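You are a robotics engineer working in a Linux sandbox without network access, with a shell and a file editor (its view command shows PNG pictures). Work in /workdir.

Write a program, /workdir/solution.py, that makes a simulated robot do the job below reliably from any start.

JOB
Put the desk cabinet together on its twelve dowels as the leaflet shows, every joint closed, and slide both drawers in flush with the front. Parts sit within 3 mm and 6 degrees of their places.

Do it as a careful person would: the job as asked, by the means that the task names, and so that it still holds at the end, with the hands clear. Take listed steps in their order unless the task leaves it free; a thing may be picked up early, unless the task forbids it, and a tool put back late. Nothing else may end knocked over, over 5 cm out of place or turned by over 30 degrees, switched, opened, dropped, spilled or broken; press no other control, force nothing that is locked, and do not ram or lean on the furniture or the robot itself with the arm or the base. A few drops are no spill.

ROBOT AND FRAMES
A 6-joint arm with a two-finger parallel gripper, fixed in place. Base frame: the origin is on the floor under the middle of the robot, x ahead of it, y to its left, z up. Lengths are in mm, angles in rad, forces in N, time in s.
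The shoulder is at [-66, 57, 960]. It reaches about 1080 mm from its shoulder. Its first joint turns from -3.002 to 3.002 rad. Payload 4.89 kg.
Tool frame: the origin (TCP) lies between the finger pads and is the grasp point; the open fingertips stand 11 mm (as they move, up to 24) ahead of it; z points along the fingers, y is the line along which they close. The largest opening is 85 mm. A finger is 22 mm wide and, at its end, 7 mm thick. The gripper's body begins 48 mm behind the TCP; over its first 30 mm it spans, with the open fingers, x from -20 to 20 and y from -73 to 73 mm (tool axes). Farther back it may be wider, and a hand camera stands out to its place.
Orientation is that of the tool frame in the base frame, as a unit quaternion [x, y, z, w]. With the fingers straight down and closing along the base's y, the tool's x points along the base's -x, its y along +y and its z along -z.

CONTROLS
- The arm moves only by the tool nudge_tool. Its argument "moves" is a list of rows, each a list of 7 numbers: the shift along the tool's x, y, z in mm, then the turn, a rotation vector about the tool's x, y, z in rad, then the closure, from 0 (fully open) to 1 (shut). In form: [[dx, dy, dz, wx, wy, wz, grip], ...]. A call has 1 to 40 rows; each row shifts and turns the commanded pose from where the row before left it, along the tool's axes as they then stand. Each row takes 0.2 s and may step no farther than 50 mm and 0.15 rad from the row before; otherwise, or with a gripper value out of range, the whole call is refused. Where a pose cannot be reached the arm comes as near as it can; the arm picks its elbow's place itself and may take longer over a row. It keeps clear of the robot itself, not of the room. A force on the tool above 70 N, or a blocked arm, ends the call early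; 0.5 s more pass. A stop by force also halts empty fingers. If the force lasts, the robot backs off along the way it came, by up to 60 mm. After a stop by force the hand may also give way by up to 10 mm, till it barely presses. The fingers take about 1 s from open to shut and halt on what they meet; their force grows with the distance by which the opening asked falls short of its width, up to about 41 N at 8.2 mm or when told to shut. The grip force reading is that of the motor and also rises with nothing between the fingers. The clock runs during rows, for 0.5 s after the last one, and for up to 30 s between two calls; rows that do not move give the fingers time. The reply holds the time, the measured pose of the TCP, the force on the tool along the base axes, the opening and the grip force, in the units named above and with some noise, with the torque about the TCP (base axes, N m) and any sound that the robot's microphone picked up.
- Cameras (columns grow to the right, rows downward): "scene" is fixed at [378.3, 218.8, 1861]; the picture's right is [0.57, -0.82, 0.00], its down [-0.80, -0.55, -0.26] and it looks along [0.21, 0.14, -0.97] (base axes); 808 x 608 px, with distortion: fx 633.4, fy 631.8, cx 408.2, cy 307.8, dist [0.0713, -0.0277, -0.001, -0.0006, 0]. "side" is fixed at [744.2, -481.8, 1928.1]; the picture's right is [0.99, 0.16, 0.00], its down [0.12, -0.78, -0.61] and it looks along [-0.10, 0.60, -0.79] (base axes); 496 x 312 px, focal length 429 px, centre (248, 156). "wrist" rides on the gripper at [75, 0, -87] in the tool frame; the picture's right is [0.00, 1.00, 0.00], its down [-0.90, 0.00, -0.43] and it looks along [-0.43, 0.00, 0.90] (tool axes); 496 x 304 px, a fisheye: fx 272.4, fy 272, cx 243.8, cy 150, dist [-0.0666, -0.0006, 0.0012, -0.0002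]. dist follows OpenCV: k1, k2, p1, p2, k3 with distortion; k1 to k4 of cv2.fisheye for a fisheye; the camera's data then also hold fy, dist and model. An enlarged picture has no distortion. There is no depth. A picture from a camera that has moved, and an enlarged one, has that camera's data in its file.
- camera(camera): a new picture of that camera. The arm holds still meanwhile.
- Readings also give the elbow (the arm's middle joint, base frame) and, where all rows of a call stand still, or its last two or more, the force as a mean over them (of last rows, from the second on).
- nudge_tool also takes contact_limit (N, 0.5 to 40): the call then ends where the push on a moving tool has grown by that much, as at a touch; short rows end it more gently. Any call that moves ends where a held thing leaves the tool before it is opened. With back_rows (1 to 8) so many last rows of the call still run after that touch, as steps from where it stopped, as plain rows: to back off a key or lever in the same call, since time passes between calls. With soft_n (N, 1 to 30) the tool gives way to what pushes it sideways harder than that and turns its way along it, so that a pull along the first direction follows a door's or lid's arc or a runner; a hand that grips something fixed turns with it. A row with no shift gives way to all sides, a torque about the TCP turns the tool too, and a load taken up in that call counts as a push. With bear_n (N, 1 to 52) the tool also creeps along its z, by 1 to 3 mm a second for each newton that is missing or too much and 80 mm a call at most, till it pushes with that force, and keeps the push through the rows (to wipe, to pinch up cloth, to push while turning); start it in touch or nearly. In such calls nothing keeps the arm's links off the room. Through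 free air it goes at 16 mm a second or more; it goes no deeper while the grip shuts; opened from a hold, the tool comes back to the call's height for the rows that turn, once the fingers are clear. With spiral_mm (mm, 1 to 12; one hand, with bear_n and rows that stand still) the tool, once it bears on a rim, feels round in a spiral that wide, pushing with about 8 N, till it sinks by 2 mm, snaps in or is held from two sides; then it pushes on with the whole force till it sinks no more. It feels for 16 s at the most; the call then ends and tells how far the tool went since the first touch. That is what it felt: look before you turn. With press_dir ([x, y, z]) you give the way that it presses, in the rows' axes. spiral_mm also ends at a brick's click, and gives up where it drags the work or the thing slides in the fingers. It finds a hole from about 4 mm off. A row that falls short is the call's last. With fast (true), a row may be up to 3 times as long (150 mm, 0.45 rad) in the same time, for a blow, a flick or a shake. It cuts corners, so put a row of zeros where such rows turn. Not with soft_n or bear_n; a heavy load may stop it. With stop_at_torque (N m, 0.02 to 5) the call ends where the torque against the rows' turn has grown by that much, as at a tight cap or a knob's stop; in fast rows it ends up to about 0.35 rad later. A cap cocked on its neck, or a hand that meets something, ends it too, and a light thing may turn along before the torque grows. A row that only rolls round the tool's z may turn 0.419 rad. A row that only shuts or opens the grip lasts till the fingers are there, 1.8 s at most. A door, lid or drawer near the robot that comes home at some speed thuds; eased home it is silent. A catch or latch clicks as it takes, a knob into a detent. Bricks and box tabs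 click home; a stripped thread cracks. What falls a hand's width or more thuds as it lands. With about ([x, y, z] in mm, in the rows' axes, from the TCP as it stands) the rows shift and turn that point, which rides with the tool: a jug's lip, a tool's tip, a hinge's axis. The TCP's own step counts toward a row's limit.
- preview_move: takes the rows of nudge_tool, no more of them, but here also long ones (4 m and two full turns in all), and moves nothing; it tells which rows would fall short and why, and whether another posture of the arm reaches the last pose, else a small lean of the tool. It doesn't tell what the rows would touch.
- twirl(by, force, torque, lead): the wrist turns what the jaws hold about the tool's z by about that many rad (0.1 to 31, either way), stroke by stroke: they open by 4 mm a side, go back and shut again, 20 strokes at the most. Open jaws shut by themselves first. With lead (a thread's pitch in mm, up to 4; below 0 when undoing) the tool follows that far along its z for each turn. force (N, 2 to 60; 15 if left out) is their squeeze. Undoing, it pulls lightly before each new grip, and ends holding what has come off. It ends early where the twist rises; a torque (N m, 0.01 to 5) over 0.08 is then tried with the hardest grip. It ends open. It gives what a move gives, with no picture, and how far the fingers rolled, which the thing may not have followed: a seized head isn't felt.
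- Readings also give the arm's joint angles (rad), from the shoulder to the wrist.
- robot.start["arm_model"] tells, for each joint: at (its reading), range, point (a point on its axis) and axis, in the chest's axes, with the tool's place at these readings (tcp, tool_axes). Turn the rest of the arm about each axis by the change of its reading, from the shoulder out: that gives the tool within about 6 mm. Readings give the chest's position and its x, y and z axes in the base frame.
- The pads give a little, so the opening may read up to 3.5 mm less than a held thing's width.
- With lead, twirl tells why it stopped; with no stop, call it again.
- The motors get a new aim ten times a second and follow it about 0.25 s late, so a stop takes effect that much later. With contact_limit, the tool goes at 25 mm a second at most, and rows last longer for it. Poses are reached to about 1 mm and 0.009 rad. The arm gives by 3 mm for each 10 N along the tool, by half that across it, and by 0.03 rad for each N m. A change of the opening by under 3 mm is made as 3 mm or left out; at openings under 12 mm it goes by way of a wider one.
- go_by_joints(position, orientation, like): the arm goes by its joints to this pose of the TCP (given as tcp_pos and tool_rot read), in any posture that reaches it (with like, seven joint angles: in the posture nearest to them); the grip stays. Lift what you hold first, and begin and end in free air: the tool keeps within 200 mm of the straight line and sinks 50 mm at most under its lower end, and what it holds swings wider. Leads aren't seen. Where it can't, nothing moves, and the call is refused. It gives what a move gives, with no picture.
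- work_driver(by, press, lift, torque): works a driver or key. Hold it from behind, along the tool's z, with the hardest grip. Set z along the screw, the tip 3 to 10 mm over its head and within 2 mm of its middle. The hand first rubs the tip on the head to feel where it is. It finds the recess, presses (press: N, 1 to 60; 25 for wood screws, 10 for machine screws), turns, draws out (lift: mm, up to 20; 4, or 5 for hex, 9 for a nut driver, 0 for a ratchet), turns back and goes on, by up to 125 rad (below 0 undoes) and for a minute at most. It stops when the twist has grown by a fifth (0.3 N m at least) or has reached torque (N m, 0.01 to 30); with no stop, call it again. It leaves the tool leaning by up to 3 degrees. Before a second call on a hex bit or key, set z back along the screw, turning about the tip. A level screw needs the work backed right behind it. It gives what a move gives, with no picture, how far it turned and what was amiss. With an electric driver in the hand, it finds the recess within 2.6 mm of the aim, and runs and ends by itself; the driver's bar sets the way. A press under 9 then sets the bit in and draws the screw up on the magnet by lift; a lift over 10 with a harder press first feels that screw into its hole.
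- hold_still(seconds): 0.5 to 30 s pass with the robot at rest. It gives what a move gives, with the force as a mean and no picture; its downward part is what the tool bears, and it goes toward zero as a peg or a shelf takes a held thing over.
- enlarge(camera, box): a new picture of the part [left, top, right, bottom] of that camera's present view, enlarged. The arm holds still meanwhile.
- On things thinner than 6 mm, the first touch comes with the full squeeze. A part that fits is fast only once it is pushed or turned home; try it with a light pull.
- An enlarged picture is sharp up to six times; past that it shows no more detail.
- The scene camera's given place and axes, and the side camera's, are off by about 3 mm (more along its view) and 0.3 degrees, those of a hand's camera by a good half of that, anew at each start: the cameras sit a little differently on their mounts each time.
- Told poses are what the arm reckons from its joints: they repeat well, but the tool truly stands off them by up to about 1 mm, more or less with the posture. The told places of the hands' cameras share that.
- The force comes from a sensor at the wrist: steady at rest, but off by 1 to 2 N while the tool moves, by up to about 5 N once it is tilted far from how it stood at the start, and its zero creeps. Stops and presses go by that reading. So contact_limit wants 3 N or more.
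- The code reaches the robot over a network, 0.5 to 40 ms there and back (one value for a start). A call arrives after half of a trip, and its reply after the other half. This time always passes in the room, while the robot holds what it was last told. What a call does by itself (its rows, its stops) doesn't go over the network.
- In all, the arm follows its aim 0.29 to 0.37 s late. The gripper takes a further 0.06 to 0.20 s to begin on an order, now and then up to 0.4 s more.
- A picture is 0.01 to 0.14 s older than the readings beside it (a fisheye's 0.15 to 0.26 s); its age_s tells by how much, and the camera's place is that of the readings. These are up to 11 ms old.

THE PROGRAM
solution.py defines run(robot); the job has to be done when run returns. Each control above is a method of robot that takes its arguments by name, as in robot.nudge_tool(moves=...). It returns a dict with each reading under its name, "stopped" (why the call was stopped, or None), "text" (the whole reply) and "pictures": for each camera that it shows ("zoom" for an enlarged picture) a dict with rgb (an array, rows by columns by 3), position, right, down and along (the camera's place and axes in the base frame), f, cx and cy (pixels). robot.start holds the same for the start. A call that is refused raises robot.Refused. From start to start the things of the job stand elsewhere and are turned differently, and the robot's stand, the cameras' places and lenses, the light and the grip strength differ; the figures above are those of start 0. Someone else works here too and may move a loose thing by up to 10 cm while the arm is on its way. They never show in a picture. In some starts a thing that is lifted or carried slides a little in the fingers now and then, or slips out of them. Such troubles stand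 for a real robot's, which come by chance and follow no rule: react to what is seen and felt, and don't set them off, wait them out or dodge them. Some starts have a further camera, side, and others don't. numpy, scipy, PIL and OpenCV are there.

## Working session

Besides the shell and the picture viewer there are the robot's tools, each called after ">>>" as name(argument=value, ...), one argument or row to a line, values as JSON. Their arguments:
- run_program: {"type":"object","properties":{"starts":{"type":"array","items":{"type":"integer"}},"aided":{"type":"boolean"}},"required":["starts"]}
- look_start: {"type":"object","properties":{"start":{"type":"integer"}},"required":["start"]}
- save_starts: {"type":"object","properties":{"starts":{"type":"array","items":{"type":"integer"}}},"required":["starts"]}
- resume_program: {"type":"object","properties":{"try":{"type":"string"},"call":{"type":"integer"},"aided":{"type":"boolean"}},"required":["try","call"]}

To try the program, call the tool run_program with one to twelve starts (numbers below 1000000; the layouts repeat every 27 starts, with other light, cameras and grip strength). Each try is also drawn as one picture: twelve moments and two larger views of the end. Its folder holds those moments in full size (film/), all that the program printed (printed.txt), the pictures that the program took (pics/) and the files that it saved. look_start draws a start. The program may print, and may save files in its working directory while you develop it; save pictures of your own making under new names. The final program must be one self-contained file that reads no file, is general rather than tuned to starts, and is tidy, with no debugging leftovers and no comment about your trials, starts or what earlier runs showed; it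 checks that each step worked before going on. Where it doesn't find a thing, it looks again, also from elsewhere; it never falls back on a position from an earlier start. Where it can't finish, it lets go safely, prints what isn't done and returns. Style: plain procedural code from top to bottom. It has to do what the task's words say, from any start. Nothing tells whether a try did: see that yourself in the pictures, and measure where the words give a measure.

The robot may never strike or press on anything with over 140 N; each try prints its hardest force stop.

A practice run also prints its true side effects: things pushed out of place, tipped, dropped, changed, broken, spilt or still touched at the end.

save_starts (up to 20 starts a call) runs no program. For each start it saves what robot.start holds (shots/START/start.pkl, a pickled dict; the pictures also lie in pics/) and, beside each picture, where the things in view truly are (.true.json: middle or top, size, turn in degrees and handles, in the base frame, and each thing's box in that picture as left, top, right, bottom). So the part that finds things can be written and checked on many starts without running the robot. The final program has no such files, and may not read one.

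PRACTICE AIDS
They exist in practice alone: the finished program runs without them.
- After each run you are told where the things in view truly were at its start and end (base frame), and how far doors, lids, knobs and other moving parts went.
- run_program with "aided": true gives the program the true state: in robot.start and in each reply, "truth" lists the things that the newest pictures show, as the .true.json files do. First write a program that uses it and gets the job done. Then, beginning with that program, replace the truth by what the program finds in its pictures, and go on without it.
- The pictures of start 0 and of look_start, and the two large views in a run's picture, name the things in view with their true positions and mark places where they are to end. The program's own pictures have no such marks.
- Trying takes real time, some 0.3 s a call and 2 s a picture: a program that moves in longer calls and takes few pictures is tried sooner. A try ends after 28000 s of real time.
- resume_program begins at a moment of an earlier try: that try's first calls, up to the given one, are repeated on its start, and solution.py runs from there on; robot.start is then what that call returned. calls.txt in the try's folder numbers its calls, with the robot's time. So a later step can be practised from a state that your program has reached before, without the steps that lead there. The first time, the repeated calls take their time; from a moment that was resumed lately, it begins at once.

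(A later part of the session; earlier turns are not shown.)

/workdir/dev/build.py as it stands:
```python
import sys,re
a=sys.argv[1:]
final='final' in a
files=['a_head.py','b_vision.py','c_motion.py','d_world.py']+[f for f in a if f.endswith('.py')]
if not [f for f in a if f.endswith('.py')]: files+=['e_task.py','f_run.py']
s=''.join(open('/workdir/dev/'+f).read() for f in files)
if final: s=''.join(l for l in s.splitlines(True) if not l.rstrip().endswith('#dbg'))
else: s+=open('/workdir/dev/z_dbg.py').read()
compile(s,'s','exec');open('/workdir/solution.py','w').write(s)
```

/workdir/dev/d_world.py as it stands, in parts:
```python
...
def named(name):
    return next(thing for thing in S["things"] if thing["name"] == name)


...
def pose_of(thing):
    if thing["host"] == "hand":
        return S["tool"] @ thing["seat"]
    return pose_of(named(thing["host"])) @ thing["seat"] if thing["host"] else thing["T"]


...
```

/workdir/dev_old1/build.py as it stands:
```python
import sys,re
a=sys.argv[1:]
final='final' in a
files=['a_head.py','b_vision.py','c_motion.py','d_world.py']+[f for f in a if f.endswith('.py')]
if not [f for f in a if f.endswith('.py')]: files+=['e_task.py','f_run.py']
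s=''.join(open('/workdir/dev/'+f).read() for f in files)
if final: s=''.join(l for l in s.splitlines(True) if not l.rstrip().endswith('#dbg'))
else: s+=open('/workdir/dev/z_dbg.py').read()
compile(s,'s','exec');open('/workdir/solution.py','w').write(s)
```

```bash
cd /workdir; cat dev/d_world.py dev/e_task.py
```

```text
# ---------------------------------------------------------------- the things on the desk
# A thing is a dict with its name, shape and pose T. One that sits in another (its host) or in the hand has its pose there as seat.

ROUGH = [5, 5, 2, 0.002, 0.002, 0.1]       # slacks for a fit: on the desk at an unknown height,
FLAT = [5, 5, 0.4, 0.002, 0.002, 0.1]      # on the measured desk,
PLAY = [1, 1, 0.3, 0.004, 0.004, 0.02]     # and in a seat


def add_thing(name, shape, host=None, seat=None):
    S["things"].append(dict(name=name, shape=shape, T=None, host=host, seat=seat))
    return S["things"][-1]


def named(name):
    return next(thing for thing in S["things"] if thing["name"] == name)


def guests(host):
    return [thing for thing in S["things"] if thing["host"] == host["name"]]


def held():
    return next((thing for thing in S["things"] if thing["host"] == "hand"), None)


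def pose_of(thing):
    if thing["host"] == "hand":
        return S["tool"] @ thing["seat"]
    return pose_of(named(thing["host"])) @ thing["seat"] if thing["host"] else thing["T"]


def whole(host):
    """The shape of a thing together with all that sits in it."""
    seats = [guest["seat"][:3, 3] for guest in guests(host)]
    even = all(any(np.linalg.norm(p * [-1, -1, 1] - q) < 3 for q in seats) for p in seats)
    return dict(joined([(host["shape"], np.eye(4))] + [(guest["shape"], guest["seat"]) for guest in guests(host)]),
                period=host["shape"]["period"] if even else 2 * math.pi)


def bodies(but=(), grow=0.0):
    """The bodies of all things whose place is known, but for the given ones and what sits in them."""
    left_out = [thing["name"] for thing in but if thing]
    return [body for thing in S["things"] if thing["name"] not in left_out and thing["host"] not in left_out and pose_of(thing) is not None
            for body in solids(thing["shape"], pose_of(thing), grow)]


def desk_body():
    return [(shift(z=S["desk"]), np.array([330.0, -800, -50]), np.array([1500.0, 1300, 0]))]


def extent(thing, margin=0.0):
    return corners(solids(whole(thing), pose_of(thing), margin))


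def travel(goal, rest=3):
    """Goes to the goal over the top of everything on the desk, and clear of the leaflet."""
    load = held()
    leaflet = [thing for thing in S["things"] if thing["shape"] is LEAFLET and thing["T"] is not None]
    points = skin(85)[::7]
    if load:
        points = np.concatenate([points] + [at(T, surface([(lo, hi)], 25)) for T, lo, hi in solids(whole(load), load["seat"])])
    tops = [corners([body])[:, 2].max() for body in bodies([load] + leaflet)]
    hang = max(max(T[2, 3] - at(T, points)[:, 2].min() for T in (S["aim"], goal)), fingertip(0))
    height = max(tops + [S["desk"] + (75 if tops else 130)]) + hang + 18
    for extra, radius in ((0, 850), (15, 790), (40, 720)):
        up, across, down = route(S["aim"], goal, height + extra, radius)
        if all(gap(at(T, points), bodies([load])) > 12 for T in across[::2]):
            break
    if S["adrift"]:
        move(up + across + [(up + across + [S["aim"]])[-1]] * 2)
        anchor(S["aim"])
        up = across = []
    move(up + across + down, rest=rest)


def park():
    """Swings the arm out of the scene camera's sight of the desk."""
    eye = S["overview"]["T"][:3, 3]
    spots = np.array([[x, y, S["desk"]] for x in range(350, 1200, 60) for y in range(-250, 950, 60) if x + 0.9 * y > 680], float)
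    rays = unit(spots - eye)
    now = posture(S["aim"])
    options = []
    for swing in (-1.3, -1.0, 1.3, 1.6):
        T = tool_at(np.array([swing, 400, 290, 0, 0, now[5] if held() else 0]))
        clearance = np.linalg.norm(np.cross((arm_balls(T) - eye)[:, None], rays[None]), axis=2).min()
        options.append((min(clearance, 130) - 10 * abs(swing - now[0]), T))
    travel(max(options, key=lambda option: option[0])[1])


# ---------------------------------------------------------------- finding things

def search_desk(thing, chart, rest):
    """The best pose and its score for a thing that rests on the desk in this way, anywhere between the other things."""
    shape = dict(joined([(whole(thing), rest)]), period=whole(thing)["period"] if tilt_of(rest) < 0.1 else 2 * math.pi)
    others = bodies([thing, held()])
    found = [candidate for candidate, _ in candidates(chart, shape, bodies([thing, held()], 6), 2)]
    fits = [fit([chart["view"]], shape, T, ROUGH, (6, 6, 0, 0, 0, 0.08), others) for T in found]
    T, score, _ = max(fits, key=lambda f: f[1])
    if shape["period"] > math.pi:
        view = scene_view(corners(solids(shape, T, 15)))
        fits = [fit([view], shape, T @ pose(yaw=yaw), ROUGH, (6, 6, 0, 0, 0, 0.05), others) for yaw in (0, math.pi)]
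        T = max(fits, key=lambda f: f[1])[0]
    return pose(np.r_[T[:2, 3], S["desk"]], yaw_of(T)) @ rest, score


def survey():
    """Checks in a scene picture where the things that stand on the desk are, and searches for those that are not there."""
    park()
    S["overview"] = view = scene_view()
    S["chart"] = chart = desk_map(view, S["desk"])
    standing = [thing for thing in S["things"] if not thing["host"]]
    for thing in standing:
        if thing["T"] is not None:
            T, score = fit_along(pose(thing["T"][:3, 3]), [view], whole(thing), thing["T"], ROUGH, (4, 4, 0, 0, 0, 0.03), bodies([thing]))
            dbg("  check", thing["name"], T[:3, 3] - thing["T"][:3, 3], round(score, 2)) #dbg
            if score < 0.6:
                thing["T"] = None
    for thing in standing:
        if thing["T"] is None:
            T, score = search_desk(thing, chart, np.eye(4))
            dbg("  found", thing["name"], T[:3, 3], round(math.degrees(yaw_of(T))), round(score, 2)) #dbg
            thing["T"] = T if score > 0.55 else None


def list_things():
    for name, shape in [("leaflet", LEAFLET), ("top", TOP), ("base", BASE), ("drawer 1", DRAWER), ("drawer 2", DRAWER), ("dowel block", HOLDER),
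                        ("rack", RACK), ("upright 1", UPRIGHT), ("upright 2", UPRIGHT), ("upright 3", UPRIGHT)]:
        add_thing(name, shape)
    for k, p in enumerate(HOLDER_SEATS):
        add_thing("dowel %d" % (k + 1), DOWEL, "dowel block", pose(p))
    for k, p in enumerate(RACK_SEATS):
        add_thing("back panel %d" % (k + 1), PANEL, "rack", pose(p))


def calibrate():
    """Looks at the base from several sides and solves for the wrist camera's true mount and the desk's height."""
    base = named("base")
    rough = T = known(base)
    sights = []
    for yaw, lean, far in [(0, 0.5, 270), (1.3, 0.3, 300), (2.4, 0, 270), (0.6, 0, 300), (-1.3, 0.3, 300), (-2.6, 0, 270)]:
        travel(viewpoint(at(T, (0, 0, BASE_TOP)), bearing(T[:3, 3]) + yaw, lean, far))
        view = wrist_view(corners(solids(BASE, T, 14)))
        seen, score, matches = fit([view], BASE, T, [5, 5, 5, 0.02, 0.02, 0.1], (14, 14, 6, 0, 0, 0.03), bodies([base]))
        dbg("cal", seen[:3, 3], turn_of(seen) * 1000, round(score, 2)) #dbg
        if score < 0.65 or np.linalg.norm(seen[:2, 3] - T[:2, 3]) > (5 if sights else 18):
            raise Trouble("the base is not where it was seen")
        sights += matches
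        T = pose(seen[:3, 3], yaw_of(seen))

    def misfit(x):
        place = T @ step([x[0], x[1], x[2], 0, 0, x[3]])
        errors = [x[4:] / np.repeat([0.7, 0.0012], 3)]
        for m in sights:
            view = dict(m["view"], T=m["view"]["T"] @ step(x[4:]))
            errors.append(np.sqrt(m["vote"]) * ((project(view, at(place, m["P"])) - m["uv"]) * m["normal"]).sum(1))
        return np.concatenate(errors)

    x = optimize.least_squares(misfit, np.zeros(10), x_scale="jac").x
    base["T"] = T @ step([x[0], x[1], x[2], 0, 0, x[3]])
    S.update(mount=step(x[4:]), desk=base["T"][2, 3], scene_error=pose(base["T"][:3, 3] - rough[:3, 3]))
    for thing in S["things"]:
        if thing["T"] is not None and thing is not base:
            thing["T"] = S["scene_error"] @ thing["T"]
    dbg("calibrated", base["T"][:3, 3], math.degrees(yaw_of(base["T"])), x[4:7], x[7:] * 1000, "rms", np.sqrt(np.mean(misfit(x) ** 2))) #dbg


def known(thing):
    if (named(thing["host"]) if thing["host"] not in (None, "hand") else thing)["T"] is None and thing["host"] != "hand":
        raise Trouble("the %s was not found" % thing["name"])
    return pose_of(thing)


def look(thing):
    """Corrects, by a wrist picture from here, the pose of a thing that stands on the desk. Gives the picture."""
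    view = wrist_view(extent(thing, 14))
    others = bodies([thing, held()]) + (solids(whole(held()), pose_of(held()), 2) if held() else [])
    for span in ((4, 4, 0, 0, 0, 0.03), (24, 24, 0, 0, 0, 0.2)):
        T, score = fit_along(pose(np.r_[thing["T"][:2, 3], S["desk"]]), [view], whole(thing), thing["T"], FLAT, span, others)
        dbg("  look", thing["name"], T[:3, 3] - thing["T"][:3, 3], round(1000 * yaw_of(T @ inv(thing["T"]))), round(score, 2)) #dbg
        if score > 0.62:
            break
    dbg_fit(thing["name"], view, [(whole(thing), T)], others) #dbg
    if score <= 0.62:
        raise Trouble("the %s is not where it was seen" % thing["name"])
    change = T @ inv(thing["T"])
    thing["T"] = pose(np.r_[T[:2, 3], thing["T"][2, 3]], yaw_of(change)) @ pose(R=thing["T"][:3, :3])
    return view


def look_in_seat(thing, view, slack=PLAY, span=(2, 2, 0, 0, 0, 0.03)):
    """Corrects the pose of a thing in its host by a picture. Tells whether the picture shows it there."""
    others = bodies([thing, held()]) + (solids(whole(held()), pose_of(held()), 2) if held() else [])
    T, score, _ = fit([view], thing["shape"], pose_of(thing), slack, span, others)
    dbg("  seat", thing["name"], (inv(pose_of(thing)) @ T)[:3, 3], 1000 * turn_of(inv(pose_of(thing)) @ T), round(score, 2)) #dbg
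    if score > 0.5:
        change = inv(named(thing["host"])["T"]) @ T @ inv(thing["seat"])
        for part in [thing] + [other for other in S["things"] if other.get("stands on") == thing["name"]]:
            part["seat"] = change @ part["seat"]
    return score > 0.5


def look_in_hand():
    """Corrects how the held thing sits in the fingers; it may have slid along the pads or turned between them."""
    thing = held()
    view = wrist_view(extent(thing, 8))
    pads = view["tool"] @ shift(z=12)
    T = view["tool"] @ thing["seat"]
    sag = 0.02 if thing["shape"] is DRAWER else 0.004
    fits = [fit_along(pads, [view], whole(thing), T, [0.4, 0.3, 0.4, sag, 0.01, 0.004])]
    if fits[0][1] < 0.85:
        fits.append(fit_along(pads, [view], whole(thing), T, [2, 0.3, 2, sag, 0.05, 0.004], (6, 0, 9, 0, 0.25, 0)))
    seen, score = fits[-1] if fits[-1][1] > fits[0][1] + 0.08 else fits[0]
    dbg("  in hand", thing["name"], (inv(pads) @ seen @ inv(T) @ pads)[:3, 3], 1000 * turn_of(inv(pads) @ seen @ inv(T) @ pads), [round(f[1], 2) for f in fits]) #dbg
    dbg_fit("held " + thing["name"], view, [(whole(thing), seen)]) #dbg
    if score > 0.45:
        thing["seat"] = inv(view["tool"]) @ seen


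def begin(robot):
    S.clear()
    S.update(robot=robot, things=[], desk=DESK_HEIGHT, mount=np.eye(4), scene_error=np.eye(4), grip=FULL_OPENING, adrift=True)
    note(robot.start)
    learn_arm(robot.start)
    pictures = robot.start["pictures"]
    S.update(aim=S["tool"], lens=pictures["wrist"], eye=inv(S["tool"]) @ as_view(pictures["wrist"])["T"], overview=as_view(pictures["scene"]))
    list_things()


# ---------------------------------------------------------------- choosing a grip
# A grip has the tool's pose in the thing's frame while it is held (hold) and as the fingers close (take).

STANDOFF = 55.0
LEAST_ROOM = 2.5


def grips_of(shape, nudged=False):
    found = []
    for point, axis, width, cost in shape["holds"]:
        down = np.array([1.0, 0, 0] if axis[2] else [0, 0, -1.0])
        for y in (np.array(axis, float), -np.array(axis, float)):
            for angle in np.arange(36) * math.pi / 18:
                z = math.cos(angle) * down + math.sin(angle) * np.cross(y, down)
                hold = pose(point - z * fingertip(width), R=np.stack([np.cross(y, z), y, z], 1))
                for turn in shape.get("nudges", []) if nudged else [(0, 0, 0)]:
                    found.append(dict(hold=hold, take=pose(point) @ step([0, 0, 0, *turn]) @ inv(pose(point)) @ hold, width=width,
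                                      open=82 if nudged else width + 17, nudged=nudged, cost=cost + 4 * np.linalg.norm(turn)))
    return found


def strain(tools):
    """How awkward these tool poses are: a lean costs most, a camera on the side away from the robot a little."""
    lean = np.arccos(np.clip(-tools[..., 2, 2], -1, 1))
    return np.where(lean < 1.1, 3 * lean ** 2 + 0.15 * (1 + (tools[..., :3, 0] * outward(tools[..., :3, 3])).sum(-1)), np.inf)


def room(thing, T, grip, way, taking):
    """How much room the hand has to take the thing from T or to leave it there; way moves it from there into free air."""
    tool = T @ grip["take" if taking else "hold"]
    path = [tool, tool @ shift(z=-STANDOFF / 2), tool @ shift(z=-STANDOFF)]
    if not all(reachable(P, 4) for P in (tool, path[-1], way @ tool)):
        return -1.0
    others, own = bodies([thing]) + desk_body(), solids(whole(thing), T)
    tests = [(P, grip["open"], own) for P in path] + [(way @ tool, grip["width"], [])]
    tests.append((tool, grip["width"] + 8, [] if taking and grip["nudged"] else own))
    least = 1e3
    for P, opening, itself in tests:
        least = min(least, hand_gap(P, opening, others), 2 * hand_gap(P, opening, itself))
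        if least < LEAST_ROOM:
            break
    return least


def plan(thing, goals, way, grips=None):
    """The best grip with which the thing can be taken from where it is to one of the goals, or None."""
    grips = grips_of(thing["shape"]) if grips is None else grips
    if not grips:
        return None
    T = known(thing)
    costs = np.array([grip["cost"] for grip in grips]) + strain(T @ np.array([grip["take"] for grip in grips]))
    costs = costs[:, None] + 1.5 * strain(np.array(goals)[None] @ np.array([grip["hold"] for grip in grips])[:, None])
    best, lowest, rooms, tried = None, np.inf, {}, 0
    for i, j in zip(*np.unravel_index(np.argsort(costs, axis=None), costs.shape)):
        if costs[i, j] >= lowest or tried > 12:
            break
        if i not in rooms:
            rooms[i] = room(thing, T, grips[i], shift(z=25), True)
        if rooms[i] >= LEAST_ROOM:
            least = min(rooms[i], room(thing, goals[j], grips[i], way, False))
            tried += best is not None
            if least >= LEAST_ROOM and costs[i, j] + 0.12 * max(0, 7 - least) < lowest:
                best, lowest = dict(grips[i], goal=j, room=least), costs[i, j] + 0.12 * max(0, 7 - least)
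    return best


def clearance_map(taken, desk_only=True):
    """A function that tells how far points lie, seen from above, from the bodies and from the desk's edge."""
    chart = S["chart"]
    free = ~covered(chart, taken) & (ndimage.binary_erosion(chart["desk"], iterations=6) | (not desk_only))
    far = cv2.distanceTransform(free.astype(np.uint8), cv2.DIST_L2, 5) * CELL

    def clearance(points):
        cells = np.clip(cells_of(chart, points), 0, np.array(far.shape[::-1]) - 1)
        return far[cells[..., 1], cells[..., 0]]
    return clearance


def drawer_lane(T, bays=BAY_X):
    """The room in front of the cabinet that a drawer needs on its way in."""
    return [(T, np.array([x - 48.0, -222, 0]), np.array([x + 48.0, FRONT_Y, 100])) for x in bays]


def free_spots(thing, rest):
    """Poses on the desk in which the thing, resting in this way, has room round it, the nearest first."""
    now = pose_of(thing)
    clearance = clearance_map(bodies([thing]) + drawer_lane(known(named("base"))))
    box = corners(solids(whole(thing), rest))
    footprint = surface([(box.min(0) * [1, 1, 0], box.max(0) * [1, 1, 0] + UP)], 20)[::2]
    places = np.array([(x, y, S["desk"]) for x in range(200, 1000, 20) for y in range(-500, 900, 20) if 480 < distance((x, y, 0)) < 880])
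    spots = []
    for turn in np.arange(-5, 7) * math.pi / 6:
        yaw = yaw_of(now @ inv(rest)) + turn
        least = clearance(places[:, None] + at(pose(yaw=yaw), footprint)).min(1)
        costs = np.linalg.norm(places - now[:3, 3], axis=1) + 30 * abs(turn) + 4 * np.maximum(0, 45 - least)
        spots += [(cost, p, yaw) for cost, p in zip(costs[least > 15], places[least > 15])]
    return [pose(p, yaw) @ rest for _, p, yaw in sorted(spots, key=lambda spot: spot[0])[:400]]


def plan_move(thing, rest, will_do):
    """A grip and a free spot to which the thing can be moved, such that will_do() holds with it there."""
    now = dict(thing)
    spots = free_spots(thing, rest)
    for nudged in (False, True):
        grips = [(grip["cost"] + strain(known(thing) @ grip["take"]), grip) for grip in grips_of(thing["shape"], nudged)]
        grips = (grip for cost, grip in sorted(grips, key=lambda pair: pair[0]) if cost < np.inf)
        grips = list(itertools.islice((grip for grip in grips if room(thing, known(thing), grip, shift(z=25), True) >= LEAST_ROOM), 16))
        for spot in (spots[:10] + spots[10::10]) if grips else []:
            thing.update(host=None, T=spot)
            fine = will_do()
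            thing.update(now)
            grip = plan(thing, [spot], shift(z=25), grips) if fine else None
            if grip:
                return grip, spot
    raise Trouble("no way was found to take the %s" % thing["name"])


# ---------------------------------------------------------------- taking and leaving things

def pick(thing, grip, lift=25):
    """Looks at the thing from close by and takes it. Gives False if it lies so differently that the grip will not do."""
    dbg("pick", thing["name"], "lean %.0f" % math.degrees(math.pi - tilt_of(known(thing) @ grip["take"])), "room %.1f" % grip["room"], grip["hold"][:3, 3], grip["nudged"]) #dbg
    S["grip"] = grip["open"]
    travel(known(thing) @ grip["take"] @ shift(z=-STANDOFF))
    view = look(named(thing["host"]) if thing["host"] else thing)
    if thing["host"] and not look_in_seat(thing, view, [0.5, 0.5, 0.2, 0.004, 0.004, 0.004] if thing["shape"] is DOWEL else PLAY, None):
        name = thing["host"]
        thing.update(host=None, T=None)
        raise Trouble("the %s is not in the %s" % (thing["name"], name))
    tool = pose_of(thing) @ grip["take"]
    if np.linalg.norm((tool @ shift(z=-STANDOFF) - S["aim"])[:3, 3]) > 12 or room(thing, pose_of(thing), grip, shift(z=lift), True) < 1:
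        return False
    move([tool @ shift(z=-STANDOFF + 10), tool @ shift(z=-30)], 25)
    if touch(tool, 5, 5):
        raise Trouble("the fingers met something on their way to the %s" % thing["name"])
    set_grip(SHUT, 1)
    dbg("  gripped", S["opening"], S["force"]) #dbg
    if not max(1.0, grip["width"] - 4) < S["opening"] < grip["width"] + (12 if grip["nudged"] else 2.5):
        set_grip(grip["open"])
        raise Trouble("the fingers closed to %.1f mm at the %s" % (S["opening"], thing["name"]))
    off = inv(tool) @ S["tool"]
    thing.update(host="hand", seat=inv(grip["hold"] @ step([off[0, 3], 0, off[2, 3], 0, turn_of(off)[1], 0])), grip=grip)
    if lift:
        move([raised(tool, lift)], 9)
    return True


def tool_for(T):
    """The tool pose that puts the held thing at T."""
    return T @ inv(held()["seat"])


def let_go(host, T):
    """Opens the fingers and backs off; the thing that they held stays at T, in that host or on the desk."""
    thing = held()
    set_grip(thing["grip"]["open"], 1)
    thing.update(host=host and host["name"], T=T, seat=inv(host["T"]) @ T if host else None)
    move([S["aim"] @ shift(z=-32)], 16)


def set_down(T):
    travel(tool_for(raised(T, 25)))
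    look_in_hand()
    move([tool_for(raised(T, 8))], 20)
    touch(tool_for(raised(T, -8)), 3.5, 2)
    let_go(None, T)


def move_thing(thing, rest, will_do):
    """Sets the thing down at a free spot where will_do() holds."""
    survey()
    for _ in range(3):
        grip, spot = plan_move(thing, rest, will_do)
        dbg("move", thing["name"], "from", pose_of(thing)[:3, 3], "to", spot[:3, 3], round(math.degrees(yaw_of(spot @ inv(pose_of(thing)))))) #dbg
        if pick(thing, grip):
            return set_down(spot)
    raise Trouble("the %s could not be moved" % thing["name"])


def take(thing, goals, way):
    """Picks the thing up with a grip that suits one of the goals. One that is out of reach is fetched first."""
    for _ in range(6):
        grip = plan(thing, goals, way)
        if grip is None and thing["host"] == "rack":
            move_thing(named("rack"), np.eye(4), lambda: all(plan(panel, goals, way) for panel in guests(named("rack"))))
        elif grip is None:
            move_thing(thing, np.eye(4), lambda: plan(thing, goals, way))
        elif pick(thing, grip):
            return
    raise Trouble("the %s could not be taken" % thing["name"])


def best_goal(goals, way):
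    """Which of the goals suits the held thing as it sits in the fingers."""
    thing = held()
    grip = dict(thing["grip"], hold=inv(thing["seat"]))
    for k in np.argsort(strain(np.array(goals) @ grip["hold"])):
        if strain(goals[k] @ grip["hold"]) < np.inf and room(thing, goals[k], grip, way, False) > 0:
            return k
    raise Trouble("the %s cannot be put in as it sits in the fingers" % thing["name"])


def lower_in(T, depth, force):
    """Lowers the held thing by that depth into its place at T, feeling for the way in. Gives what it still lacks."""
    tool = tool_for(T)
    move([raised(tool, depth + 2)], 10)
    for _ in range(3):
        touch(raised(tool, -1.5), 5, 2)
        lack = S["tool"][2, 3] - tool[2, 3]
        dbg("  lowered", round(lack, 1), S["tool"][:2, 3] - tool[:2, 3]) #dbg
        if lack < depth - 3:
            break
        move([S["aim"]], rest=3, bear_n=10, spiral_mm=3, press_dir=[float(v) for v in -S["aim"][2, :3]])
        tool = pose(np.r_[S["tool"][:2, 3], tool[2, 3]], R=tool[:3, :3])
        S["aim"] = raised(tool, S["tool"][2, 3] - tool[2, 3])
    if 1 < S["tool"][2, 3] - tool[2, 3] < depth - 3:
        press(force, tool[2, 3], 5)
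    return S["tool"][2, 3] - tool[2, 3]


def push_home(point, above, force):
    """Presses with shut fingers on what stands about that far above the point. Gives how far above the point it ends."""
    options = []
    for lean in (0, 0.1, 0.2, 0.3, 0.45):
        for yaw in [yaw_of(S["aim"]) + math.pi] * (lean == 0) + [bearing(point) + turn for turn in (0, -0.8, 0.8)]:
            tool = pointing_down(point, yaw, lean) @ shift(-11 if lean else 0, 0, -fingertip(0))
            if reachable(raised(tool, above + 20), 4):
                options.append(tool)
    tool = next((T for T in options if hand_gap(raised(T, above + 8), 0, bodies()) > 3), None)
    if tool is None:
        raise Trouble("the hand finds no room to press")
    high = raised(tool, above + 12)
    if np.linalg.norm((high - S["aim"])[:3, 3]) < 45 and np.linalg.norm(turn_of(inv(high) @ S["aim"])) < 0.5:
        move([high], 20)
    else:
        travel(high, 0)
    if S["grip"] != SHUT:
        set_grip(SHUT)
    move([raised(tool, above + 4)], 10)
    if not touch(raised(tool, -4), 4, 2):
        return S["tool"][2, 3] - tool[2, 3]
    dbg("  touch", round(S["tool"][2, 3] - tool[2, 3], 2)) #dbg
    press(force, tool[2, 3] - 0.2)
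    left = S["tool"][2, 3] - tool[2, 3]
    dbg("  pressed", round(left, 2)) #dbg
    move([raised(tool, left + 12)], 15)
    return left
```

```bash
cd /workdir; cat dev/f_run.py dev/z_dbg.py dev/offplan.py
```

```text
# ---------------------------------------------------------------- the steps of the leaflet

HALF_TURNS = [np.eye(4), pose(yaw=math.pi)]


def part_for(place, shape):
    """The part that is meant for this place; at first, the nearest one of its kind that is left."""
    if place not in S["places"]:
        left = [thing for thing in S["things"] if thing["shape"] is shape and thing["name"] not in S["places"].values()]
        S["places"][place] = min(left, key=lambda thing: distance(known(thing)[:3, 3]) if pose_of(thing) is not None else 1e4)["name"]
    return named(S["places"][place])


def upright_at(x):
    return named(S["places"]["upright", x])


def look_at_cabinet(parts=()):
    view = look(named("base"))
    return all([look_in_seat(part, view) for part in parts])


def put_in(thing, seat, turns, depth, force, beside=(), aside=0):
    """Takes the thing to the seat in the cabinet that seat() gives, lowers it in by depth and lets go. Gives what it lacks.

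    The parts beside it are looked at first, from aside if the thing hides them."""
    base = named("base")
    way = shift(z=depth + 18)

    def goals():
        return [known(base) @ seat() @ turn for turn in turns]

    if thing is not held():
        take(thing, goals(), way)
    k = best_goal(goals(), way)
    for _ in range(3):
        hover = tool_for(way @ goals()[k])
        if aside:
            sides = [raised(hover, 45) @ shift(30, y, 0) for y in (-aside, aside)]
            hover = tool_at(within_reach(posture(min(sides, key=lambda T: distance(T[:3, 3])))))
        if np.linalg.norm((hover - S["aim"])[:2, 3]) < 10:
            move([hover], 15, rest=3)
        else:
            travel(hover)
        look_in_hand()
        look_at_cabinet(beside)
        if aside:
            move([pose(np.r_[tool_for(goals()[k])[:2, 3], hover[2, 3]], R=hover[:3, :3]), tool_for(way @ goals()[k])], 30)
        lack = lower_in(goals()[k], depth, force)
        if lack < min(depth - 4, 12):
            let_go(base, raised(goals()[k], max(0.0, lack)))
            return lack
        move([raised(S["aim"], 12)], 6)
    raise Trouble("the %s did not go in" % thing["name"])


def drive_home(thing, seat, points, force):
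    """Presses on these points of a thing that is in the cabinet until it is down on its seat."""
    base = named("base")
    for _ in range(3):
        above = max(0.0, thing["seat"][2, 3] - seat[2, 3])
        lacks = [push_home(at(base["T"] @ seat, point), above, force) for point in points]
        if min(lacks) < -3:
            thing.update(host=None, T=None)
            raise Trouble("the %s is not in its place" % thing["name"])
        thing["seat"][2, 3] = seat[2, 3] + max(0.0, max(lacks) - 0.5)
        if max(lacks) < 1.2:
            thing["seat"][2, 3] = seat[2, 3]
            return
        force = min(force + 12, 62)
    raise Trouble("the %s stands %.1f mm proud" % (thing["name"], max(lacks)))


def fit_dowel(x, y, upper):
    dowel = part_for(("dowel", x, y, upper), DOWEL)
    depth = UPRIGHT_HOLE_DEPTH if upper else BASE_HOLE_DEPTH

    def mouth():
        if upper:
            return min((upright_at(x)["seat"] @ shift(end, 0, UPRIGHT_HEIGHT) for end in HOLE_Y), key=lambda T: abs(T[1, 3] - y))
        return shift(x, y, BASE_TOP)

    if dowel["host"] != "base":
        turns = [pose(yaw=k * math.pi / 6) for k in range(12)]
        put_in(dowel, lambda: pose(mouth()[:3, 3] - [0, 0, 11]), turns, 11, 16, [upright_at(x)] if upper else [])
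        dowel["stands on"] = upright_at(x)["name"] if upper else None
    drive_home(dowel, pose(mouth()[:3, 3] - [0, 0, depth]), [(0, 0, DOWEL_LENGTH)], 48)


def upright_seat(x):
    return pose((x * 1.003, 0, BASE_TOP), math.pi / 2)


def fit_upright(x):
    upright = part_for(("upright", x), UPRIGHT)
    if upright["host"] != "base":
        put_in(upright, lambda: upright_seat(x), HALF_TURNS, DOWEL_LENGTH - BASE_HOLE_DEPTH, 18)
    drive_home(upright, upright_seat(x), [(0, 0, UPRIGHT_HEIGHT)], 30)


def cabinet_will_do(T, drawers_too):
    """Whether the arm reaches all uprights with the cabinet at T, and if asked, whether the drawers have their way in."""
    points = [(x, 0, 0) for x in UPRIGHT_X] + [(x, -190, 0) for x in BAY_X if drawers_too]
    fixed = bodies([thing for thing in S["things"] if thing["shape"] not in (LEAFLET, RACK, HOLDER)])
    lane = np.concatenate([at(T, surface([(lo, hi * [1, 1, 0] + UP)], 14)) for T, lo, hi in drawer_lane(T)])
    return max(distance(p) for p in at(T, points)) < 880 and (not drawers_too or gap(lane + [0, 0, 10], fixed) > 4)


def cabinet_paths(drawers_too):
    """Ways to slide the cabinet over the desk to where it will do, the shortest first."""
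    base = named("base")
    now = known(base)
    clearance = clearance_map(bodies([base]))
    rim = surface([((-117, -65, 0), (117, 65, 1))], 13)[::2]
    least = min(10.0, clearance(at(now, rim)).min() - 1)
    moves = [(x, y, turn * math.pi / 18) for x in range(-240, 241, 20) for y in range(-240, 241, 20) for turn in range(-18, 19)]
    for x, y, turn in sorted(moves, key=lambda m: math.hypot(m[0], m[1], 120 * m[2])):
        T = pose(now[:3, 3] + [x, y, 0], yaw_of(now) + turn)
        if clearance(at(T, rim)).min() > 12 and distance(T[:3, 3]) > 520 and cabinet_will_do(T, drawers_too):
            path = [pose(now[:3, 3] + [x * k, y * k, 0], yaw_of(now) + turn * k) for k in np.linspace(0, 1, 13)]
            if all(clearance(at(P, rim)).min() > least for P in path):
                yield path


def settle_cabinet(drawers_too):
    """Slides the cabinet by its middle upright, if the rest of the job cannot be done where it stands."""
    base, upright = named("base"), upright_at(0)
    if cabinet_will_do(known(base), drawers_too):
        return
    survey()
    path = next(cabinet_paths(drawers_too), None)
    if path is None:
        return
    seat = upright["seat"]
    grips = [grip for grip in grips_of(UPRIGHT) if all(reachable(T @ seat @ grip["hold"], 4) for T in path)]
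    grip = plan(upright, [path[-1] @ seat], shift(z=25), grips)
    dbg("slide cabinet", path[-1][:3, 3] - path[0][:3, 3], math.degrees(yaw_of(path[-1] @ inv(path[0])))) #dbg
    if grip is None or not pick(upright, grip, 0):
        raise Trouble("the cabinet could not be taken by its middle upright")
    seat = inv(base["T"]) @ pose_of(upright)
    try:
        move([tool_for(T @ inv(path[0]) @ base["T"] @ seat) for T in path[1:]], 6, rest=3, contact_limit=18)
        base["T"] = pose(np.r_[pose_of(upright)[:2, 3], S["desk"]], yaw_of(pose_of(upright) @ inv(seat)))
        look(base)
        square = min((base["T"] @ upright_seat(0) @ turn for turn in HALF_TURNS), key=lambda T: abs(yaw_of(T @ inv(pose_of(upright)))))
        move([tool_for(square)], 3, rest=1)
    finally:
        let_go(base, pose_of(upright))
    if not cabinet_will_do(base["T"], drawers_too):
        raise Trouble("the cabinet did not follow")


def between_uprights(bay, y):
    """The middle between the two uprights of a bay, at this depth."""
    sides = [upright_at(x)["seat"] for x in UPRIGHT_X if abs(x - bay) < 60]
    return np.mean([T[0, 3] + T[0, 0] / T[1, 0] * (y - T[1, 3]) for T in sides])


def fit_panel(bay):
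    panel = part_for(("panel", bay), PANEL)

    def seat():
        return shift(between_uprights(bay, GROOVE_Y), GROOVE_Y, BASE_TOP - GROOVE_DEPTH)

    if panel["host"] != "base":
        put_in(panel, seat, HALF_TURNS, UPRIGHT_HEIGHT + GROOVE_DEPTH, 10, [upright_at(x) for x in UPRIGHT_X if abs(x - bay) < 60])
    drive_home(panel, seat(), [(0, 0, PANEL_HEIGHT)], 20)


def fit_top():
    top = named("top")

    def seat():
        middle = np.mean([upright_at(x)["seat"][:2, 3] for x in UPRIGHT_X], 0)
        return pose(np.r_[middle, BASE_TOP + UPRIGHT_HEIGHT])

    if top["host"] != "base":
        put_in(top, seat, HALF_TURNS, DOWEL_LENGTH - UPRIGHT_HOLE_DEPTH, 25, aside=165)
    drive_home(top, seat(), [(x, 0, TOP_THICKNESS) for x in (-98, 98)], 40)


def view_of(point, yaw, far):
    """Goes to where the wrist camera sees the point, looking towards yaw or nearly so."""
    for turn in (0, 0.35, -0.35, 0.8, -0.8):
        for lean in (0.25, 0):
            T = viewpoint(point, yaw + turn, lean, far)
            if reachable(T) and hand_gap(T, S["opening"], bodies([held()])) > 15:
                return travel(T)
    raise Trouble("the hand finds no room to look")


def tell_drawers():
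    """Tells the drawers apart by the colour of the nearer one's front, against its plain wooden rim."""
    drawers = sorted((thing for thing in S["things"] if thing["shape"] is DRAWER), key=lambda thing: distance(known(thing)[:3, 3]))
    drawer = drawers[0]
    yaw = yaw_of(drawer["T"]) + math.pi / 2
    outer = math.cos(yaw - bearing(drawer["T"][:3, 3])) > 0
    view_of(at(drawer["T"], (0, -50, 40)), yaw if outer else yaw + math.pi, 250)
    view = look(drawer)

    def warmth(points):
        points = at(drawer["T"], points)
        points = points[~hidden(view["T"][:3, 3], points, bodies() + view["hand"])]
        if len(points) < 4:
            raise Trouble("the drawer's front is hidden")
        uv = project(view, points).astype(np.float32)
        colour = np.median(cv2.remap(view["img"], uv[None, :, 0], uv[None, :, 1], cv2.INTER_LINEAR)[0], 0)
        return colour[0] - colour[2]

    across = np.arange(-32, 33, 8)
    front = warmth([(x, y, z) for x in across for y in (DRAWER_FRONT - 0.3, -45.3) for z in (44, 50)])
    front -= warmth([(x, -51.5, 58) for x in across])
    dbg("front colour", front) #dbg
    if abs(front) < 0.15:
        raise Trouble("the drawer's colour is not clear")
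    for thing, bay in zip(drawers, BAY_X if front > 0 else BAY_X[::-1]):
        thing["name"] = "yellow drawer" if bay < 0 else "teal drawer"
        S["places"]["drawer", bay] = thing["name"]


def start_drawer(drawer, bay):
    """Carries the drawer into its bay far enough to stay there by itself."""
    base = named("base")

    def place(depth, lift, aside=0.0):
        return known(base) @ shift(between_uprights(bay, FRONT_Y) + aside, FRONT_Y + depth - DRAWER_BACK, BASE_TOP + lift)

    def way():
        return place(-14, 4) @ inv(place(78, 1))

    for other in [thing for thing in S["things"] if thing["shape"] is DRAWER and not thing["host"] and thing is not drawer]:
        lane = np.concatenate([at(T, surface([(lo, hi)], 12)) for T, lo, hi in drawer_lane(base["T"], [bay])])
        if gap(lane, solids(DRAWER, known(other))) < 8 and not held():
            move_thing(other, np.eye(4), lambda: True)
    if drawer is not held():
        take(drawer, [place(78, 1)], way())
    best_goal([place(78, 1)], way())
    travel(tool_for(place(-14, 4)))
    for aside in (0, 0, 1, -1, 2, -2):
        look_in_hand()
        look_at_cabinet([upright_at(x) for x in UPRIGHT_X if abs(x - bay) < 60])
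        move([tool_for(place(-4, 4, aside))], 10)
        if not touch(tool_for(place(14, 4, aside)), 3.5, 1.5):
            touch(tool_for(place(78, 1.5)), 7, 4)
        depth = at(inv(base["T"]) @ pose_of(drawer), (0, DRAWER_BACK, 0))[1] - FRONT_Y
        dbg("  drawer depth", round(depth, 1), S["force"]) #dbg
        if depth > 70:
            touch(raised(S["aim"], -5), 3, 1.5)
            return let_go(base, place(depth, 0))
        move([tool_for(place(-14, 4, aside))], 8, rest=3)
    raise Trouble("the %s did not go into its bay" % drawer["name"])


def fit_drawer(bay):
    if ("drawer", bay) not in S["places"]:
        tell_drawers()
    base, drawer = named("base"), named(S["places"]["drawer", bay])
    if drawer["host"] != "base":
        start_drawer(drawer, bay)
    for _ in range(5):
        S["grip"] = SHUT
        view_of(at(known(base), (bay, FRONT_Y - 10, 50)), yaw_of(base["T"]) + math.pi / 2, 220)
        view = look(base)
        if not look_in_seat(drawer, view, [1, 3, 0.3, 0.004, 0.004, 0.01], (1, 8, 0, 0, 0, 0)):
            raise Trouble("the %s is not seen in its bay" % drawer["name"])
        proud = FRONT_Y - at(drawer["seat"], (0, DRAWER_FRONT, 0))[1]
        dbg("  proud", round(proud, 2)) #dbg
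        if proud < 1.0:
            break
        tip = at(pose_of(drawer), (0, -79.5 - 11, 24 + fingertip(0)))
        inward = base["T"][:3, 1]
        tools = [pointing_down(tip, yaw_of(base["T"]) + turn) for turn in (math.pi / 2, -math.pi / 2)]
        tool = min(tools, key=lambda T: abs(posture(T)[5] - posture(S["aim"])[5]) + 10 * (not reachable(T, 4)))
        travel(pose(-6 * inward) @ tool, 0)
        touch(pose((proud - 0.2) * inward) @ tool, 12, 3)
        drawer["seat"] = shift(y=(S["tool"][:3, 3] - tip) @ inward) @ drawer["seat"]
        move([pose(-10 * inward) @ S["aim"]], 10)
    if abs(proud) > 2.5:
        raise Trouble("the %s stands %.1f mm off the front" % (drawer["name"], proud))


def return_rack():
    rack = named("rack")
    home = S["homes"]["rack"]
    if rack.get("grip") and (rack is held() or np.linalg.norm((known(rack) - home)[:2, 3]) > 25):
        goals = [home]
        if rack is not held():
            take(rack, goals, shift(z=25))
        set_down(home)


def find_all():
    survey()
    calibrate()
    S["homes"] = dict(rack=named("rack")["T"])


def recover():
    """Gets the hand into free air after trouble and looks where everything is."""
    thing = held()
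    if thing and S["opening"] < max(1.0, thing["grip"]["width"] - 4):
        thing.update(host=None, T=None)
    S.update(aim=S["tool"], adrift=True)
    move([raised(S["aim"], 25) if held() else S["aim"] @ shift(z=-35)], 12)
    survey()


def run(robot):
    begin(robot)
    S["places"] = {}
    steps = [("find the parts", find_all, ())]
    steps += [("lower dowel", fit_dowel, (x, y, False)) for x in UPRIGHT_X for y in HOLE_Y]
    steps += [("middle upright", fit_upright, (0,)), ("bring the cabinet within reach", settle_cabinet, (False,))]
    steps += [("outer upright", fit_upright, (x,)) for x in UPRIGHT_X[::2]]
    steps += [("make room for the drawers", settle_cabinet, (True,))]
    steps += [("back panel", fit_panel, (x,)) for x in BAY_X] + [("put the rack back", return_rack, ())]
    steps += [("upper dowel", fit_dowel, (x, y, True)) for x in UPRIGHT_X for y in HOLE_Y]
    steps += [("top", fit_top, ())] + [("drawer", fit_drawer, (x,)) for x in BAY_X]
    first = dbg_resume(robot) #dbg
    for k, (name, task, where) in enumerate(steps):
        if k < first: continue #dbg
        dbg_step(k, name, where) #dbg
        for attempt in range(4):
            try:
                if attempt:
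                    recover()
                task(*where)
                break
            except Trouble as trouble:
                print("%s: %s" % (name, trouble))
        else:
            print("Not done: " + ", ".join(name for name, _, _ in steps[k:]))
            return
    park()
    print("The cabinet is together and both drawers are in.")


# ---- debugging
import pickle, time, os
np.set_printoptions(precision=1, suppress=True, linewidth=170)
DBG = dict(n=0, t0=time.time(), calls=0, log=open("log.txt", "w") if os.path.basename(os.getcwd()) not in ("workdir", "dev") else None)
SHAPES = dict(BASE=BASE, UPRIGHT=UPRIGHT, PANEL=PANEL, TOP=TOP, DRAWER=DRAWER, DOWEL=DOWEL, HOLDER=HOLDER, RACK=RACK, LEAFLET=LEAFLET)
_print = print


def print(*a):
    _print("[%.0f]" % S["reply"]["time_s"], *a, flush=True)
    dbg("!!!!", *a)


def dbg(*a):
    _print("[%.0f]" % S["reply"]["time_s"], *a, flush=True, file=DBG["log"])


def dbg_move(reply, options):
    extra = [l for l in reply["text"].split("\n") if l.split(":")[0] not in ("time_s", "tcp_pos", "tool_rot", "contact_force", "moment", "gripper_width",
             "grasp_force", "joint angles", "elbow", "chest position", "chest axes", "mean force") and not l.startswith("joints allow") and "changed by as much" not in l]
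    if extra:
        dbg("     mv", options, "p", S["tool"][:3, 3], "F", S["force"], "M", reply["moment"], "w", S["opening"], " / ".join(extra)[:230])


def dbg_fit(name, view, items, others=()):
    im = cv2.resize(view["rgb"], None, fx=1.5, fy=1.5, interpolation=cv2.INTER_CUBIC)
    for shape, T in items:
        p = edge_profiles(view, shape, T, others, 2)
        if p:
            w, v = nearest_edge(p, offsets(p, T), 1.2)
            for q, x in zip(p["uv"], v):
                cv2.circle(im, tuple(int(a) for a in np.round(((q + 0.5) * 1.5 - 0.5) * 8)), 9, (0, 255, 0) if x > 0.4 else (255, 0, 0), -1, cv2.LINE_AA, 3)
    DBG["n"] += 1
    cv2.putText(im, "%d %s t=%.0f" % (DBG["n"], name, S["reply"]["time_s"]), (5, 22), 0, 0.7, (255, 255, 0), 2)
    cv2.imwrite("f%04d_%03d_%s.jpg" % (S["reply"]["time_s"], DBG["n"], name.replace(" ", "_")), im[..., ::-1], [cv2.IMWRITE_JPEG_QUALITY, 80])


def dbg_step(k, name, where):
    dbg("=== step", k, name, where, "real %.0f cpu %.0f" % (time.time() - DBG["t0"], time.process_time()))
    state = {key: v for key, v in S.items() if key not in ("robot", "reply")}
    state["things"] = [dict(t, shape=next(n for n, s in SHAPES.items() if s is t["shape"])) for t in S["things"]]
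    small = lambda v: dict(v, img=v["img"][..., :1].astype(np.uint8), rgb=None)
    state["overview"] = small(S["overview"]); state["lens"] = dict(S["lens"], rgb=S["lens"]["rgb"][..., :1] * 0)
    if "chart" in S: state["chart"] = dict(x=S["chart"]["x"].astype(np.float32), y=S["chart"]["y"].astype(np.float32), desk=S["chart"]["desk"])
    import gzip
    pickle.dump((k, state), gzip.open("state%02d_%.1f.pkl" % (k, S["reply"]["time_s"]), "wb", 1))


def load_state(path):
    import gzip
    k, state = pickle.load(gzip.open(path, "rb"))
    S.update(state)
    for t in S["things"]:
        t["shape"] = SHAPES[t["shape"]]
    return k


_begin = begin


def begin(robot):
    if robot.start["time_s"] < 1:
        return _begin(robot)
    S["robot"] = robot
    note(robot.start)


def dbg_resume(robot):
    if robot.start["time_s"] < 1:
        return 0
    k = load_state(open("/workdir/dev/resume.txt").read().strip())
    note(robot.start)
    S["adrift"] = True
    return k
"""Offline dry run of the planner over the known layouts."""
import pickle, sys, time
exec(open('/workdir/solution.py').read())
L=pickle.load(open('/workdir/dev/layouts.pkl','rb'))
def dbg(*a): pass
def setup(s):
    st=pickle.load(open('/workdir/shots/%d/start.pkl'%s,'rb'))
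    class R: start=st
    _begin(R); S["places"]={}
    S["chart"]=desk_map(S["overview"],740.)
    names=dict(leaf=["leaflet"],top=["top"],base=["base"],drawer=["drawer 1","drawer 2"],holder=["dowel block"],rack=["rack"],up=["upright 1","upright 2","upright 3"])
    for n,T in L[s]: named(names[n].pop(0))["T"]=pose(np.r_[T[:2,3],740.],yaw_of(T))
    S["homes"]=dict(rack=named("rack")["T"])
def survey(): pass
def lean(T): return round(math.degrees(math.pi-tilt_of(T)))
def pick(thing,grip,lift=25):
    out.append("%s(%d%s r%.0f)"%(thing["name"].replace("upright","u").replace("dowel ","d").replace("back panel ","p"),lean(known(thing)@grip["take"]),"n" if grip["nudged"] else "",grip["room"]))
    S["tool"]=known(thing)@grip["take"]; thing.update(host="hand",seat=inv(grip["hold"]),grip=grip); return True
def set_down(T):
    out.append("-> desk r%.0f;"%distance(T[:3,3])); held().update(host=None,T=T)
def put_in(thing,seat,turns,depth,force,beside=(),aside=0):
    base=named("base"); way=shift(z=depth+18); goals=[base["T"]@seat()@t for t in turns]
    take(thing,goals,way); k=best_goal(goals,way); thing.update(host="base",seat=seat()@turns[k])
def drive_home(thing,seat,points,force): thing["seat"][2,3]=seat[2,3]
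def settle(d):
    if not cabinet_will_do(named("base")["T"],d):
        p=next(cabinet_paths(d),None)
        if p is None: out.append("NO CABINET PATH")
        else:
            out.append("SLIDE %s %d;"%(np.round(p[-1][:2,3]-p[0][:2,3]),math.degrees(yaw_of(p[-1]@inv(p[0]))))); named("base")["T"]=p[-1]
def drawer(bay,name):
    base=named("base"); dr=named(name)
    place=lambda depth,lift: base["T"]@shift(bay,FRONT_Y+depth-DRAWER_BACK,BASE_TOP+lift)
    for other in [t for t in S["things"] if t["shape"] is DRAWER and not t["host"] and t is not dr]:
        lane=np.concatenate([at(T,surface([(lo,hi)],12)) for T,lo,hi in drawer_lane(base["T"],[bay])])
        if gap(lane,solids(DRAWER,known(other)))<8: move_thing(other,np.eye(4),lambda:True)
    take(dr,[place(78,1)],place(-14,4)@inv(place(78,1))); dr.update(host="base",seat=inv(base["T"])@place(115,0))
def dry(order=1):
    steps=[(fit_dowel,(x,y,False)) for x in UPRIGHT_X for y in HOLE_Y]+[(fit_upright,(0,)),(settle,(False,)),(fit_upright,(-108.,)),(fit_upright,(108.,)),(settle,(True,))]
    steps+=[(fit_panel,(x,)) for x in BAY_X]+[(return_rack,())]+[(fit_dowel,(x,y,True)) for x in UPRIGHT_X for y in HOLE_Y]+[(fit_top,())]
    steps+=[(drawer,(x,n)) for x,n in zip(BAY_X,["drawer 1","drawer 2"][::order])]
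    for f,a in steps:
        t=time.time()
        try: f(*a)
        except Trouble as e: out.append("\n   TROUBLE %s %s %s"%(f.__name__,a,e)); return False
        if time.time()-t>4: out.append("[%.0fs]"%(time.time()-t))
    return True
if __name__=="__main__":
  for s in map(int,sys.argv[1:]):
    setup(s); out=[]; t0=time.time(); dry(1 if s%2 else -1)
    _print(s,"%.0fs"%(time.time()-t0)," ".join(o for o in out if not (o[0]=="d" and o[1].isdigit() and "(0 r" in o)))
```

```bash
cd /workdir; python3 dev/build.py; wc solution.py; cp -r dev dev_old2 2>/dev/null; ls runs
```

```text
 1601  9876 74413 solution.py
002_start2
003_start2
004_start2
005_start2
006_start2
007_start2
008_start2
009_start2
010_start2
011_start2
012_start2
013_start2
014_start2
```

>>> run_program(
  starts=[8],
)

```text
start 8: the program crashed; ended at 0 s after 0 calls; force stops 0; side effects: none; picture: runs/015_start8/film.png
truly, at the start (base frame, mm): cabinet base middle [627.0, 264.0, 750.0], turned 38.0 degrees; beech dowel middle [355.0, 476.0, 762.0], turned -69.0 degrees; beech dowel middle [369.0, 438.0, 762.0], turned -69.0 degrees; beech dowel middle [383.0, 401.0, 762.0], turned -69.0 degrees; beech dowel middle [397.0, 363.0, 762.0], turned -69.0 degrees; beech dowel middle [393.0, 490.0, 762.0], turned -69.0 degrees; beech dowel middle [407.0, 452.0, 762.0], turned -69.0 degrees; beech dowel middle [421.0, 415.0, 762.0], turned -69.0 degrees; beech dowel middle [435.0, 377.0, 762.0], turned -69.0 degrees; beech dowel middle [430.0, 504.0, 762.0], turned -69.0 degrees; beech dowel middle [444.0, 466.0, 762.0], turned -69.0 degrees; beech dowel middle [458.0, 429.0, 762.0], turned -69.0 degrees; beech dowel middle [472.0, 391.0, 762.0], turned -69.0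 degrees; cabinet upright middle [809.0, 362.0, 770.0], turned 21.0 degrees; cabinet upright middle [747.0, 141.0, 770.0], turned 48.0 degrees; cabinet upright middle [921.0, 101.0, 770.0], turned -42.0 degrees
truly, at the end (base frame, mm): cabinet base middle [627.0, 264.0, 750.0], turned 38.0 degrees; beech dowel middle [355.0, 476.0, 762.0], turned -69.0 degrees; beech dowel middle [369.0, 438.0, 762.0], turned -69.0 degrees; beech dowel middle [383.0, 401.0, 762.0], turned -69.0 degrees; beech dowel middle [397.0, 363.0, 762.0], turned -69.0 degrees; beech dowel middle [393.0, 490.0, 762.0], turned -69.0 degrees; beech dowel middle [407.0, 452.0, 762.0], turned -69.0 degrees; beech dowel middle [421.0, 415.0, 762.0], turned -69.0 degrees; beech dowel middle [435.0, 377.0, 762.0], turned -69.0 degrees; beech dowel middle [430.0, 504.0, 762.0], turned -69.0 degrees; beech dowel middle [444.0, 466.0, 762.0], turned -69.0 degrees; beech dowel middle [458.0, 429.0, 762.0], turned -69.0 degrees; beech dowel middle [472.0, 391.0, 762.0], turned -69.0 degrees; cabinet upright middle [809.0, 362.0, 770.0], turned 21.0 degrees; cabinet upright middle [747.0, 141.0, 770.0], turned 48.0 degrees; cabinet upright middle [921.0, 101.0, 770.0], turned -42.0 degrees
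Traceback (most recent call last):
  File "solution.py", line 1517, in run
    task(*where)
    ~~~~^^^^^^^^
  File "solution.py", line 1483, in find_all
    survey()
    ~~~~~~^^
  File "solution.py", line 821, in survey
    park()
    ~~~~^^
  File "solution.py", line 800, in park
    travel(max(options, key=lambda option: option[0])[1])
    ~~~~~~^^^^^^^^^^^^^^^^^^^^^^^^^^^^^^^^^^^^^^^^^^^^^^^
  File "solution.py", line 775, in travel
    tops = [corners([body])[:, 2].max() for body in bodies([load] + leaflet)]
                                                    ~~~~~~^^^^^^^^^^^^^^^^^^
  File "solution.py", line 756, in bodies
    return [body for thing in S["things"] if thing["name"] not in left_out and thing["host"] not in left_out and pose_of(thing) is not None
                                                                                                                 ~~~~~~~^^^^^^^
  File "solution.py", line 742, in pose_of
    return pose_of(named(thing["host"])) @ thing["seat"] if thing["host"] else thing["T"]
           ~~~~~~~~~~~~~~~~~~~~~~~~~~~~~~^~~~~~~~~~~~~~~
ValueError: matmul: Input operand 0 does not have enough dimensions (has 0, gufunc core with signature (n?,k),(k,m?)->(n?,m?) requires 1)
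```

```bash
cd /workdir; python3 - <<'E'
import re
p='dev/d_world.py'; s=open(p).read()
s=s.replace('''    return pose_of(named(thing["host"])) @ thing["seat"] if thing["host"] else thing["T"]
''','''    if not thing["host"]:
        return thing["T"]
    T = pose_of(named(thing["host"]))
    return None if T is None else T @ thing["seat"]
''')
s=s.replace('''    if (named(thing["host"]) if thing["host"] not in (None, "hand") else thing)["T"] is None and thing["host"] != "hand":
''','''    if pose_of(thing) is None:
''')
open(p,'w').write(s)
E
python3 dev/build.py
```

```text
(no output)
```

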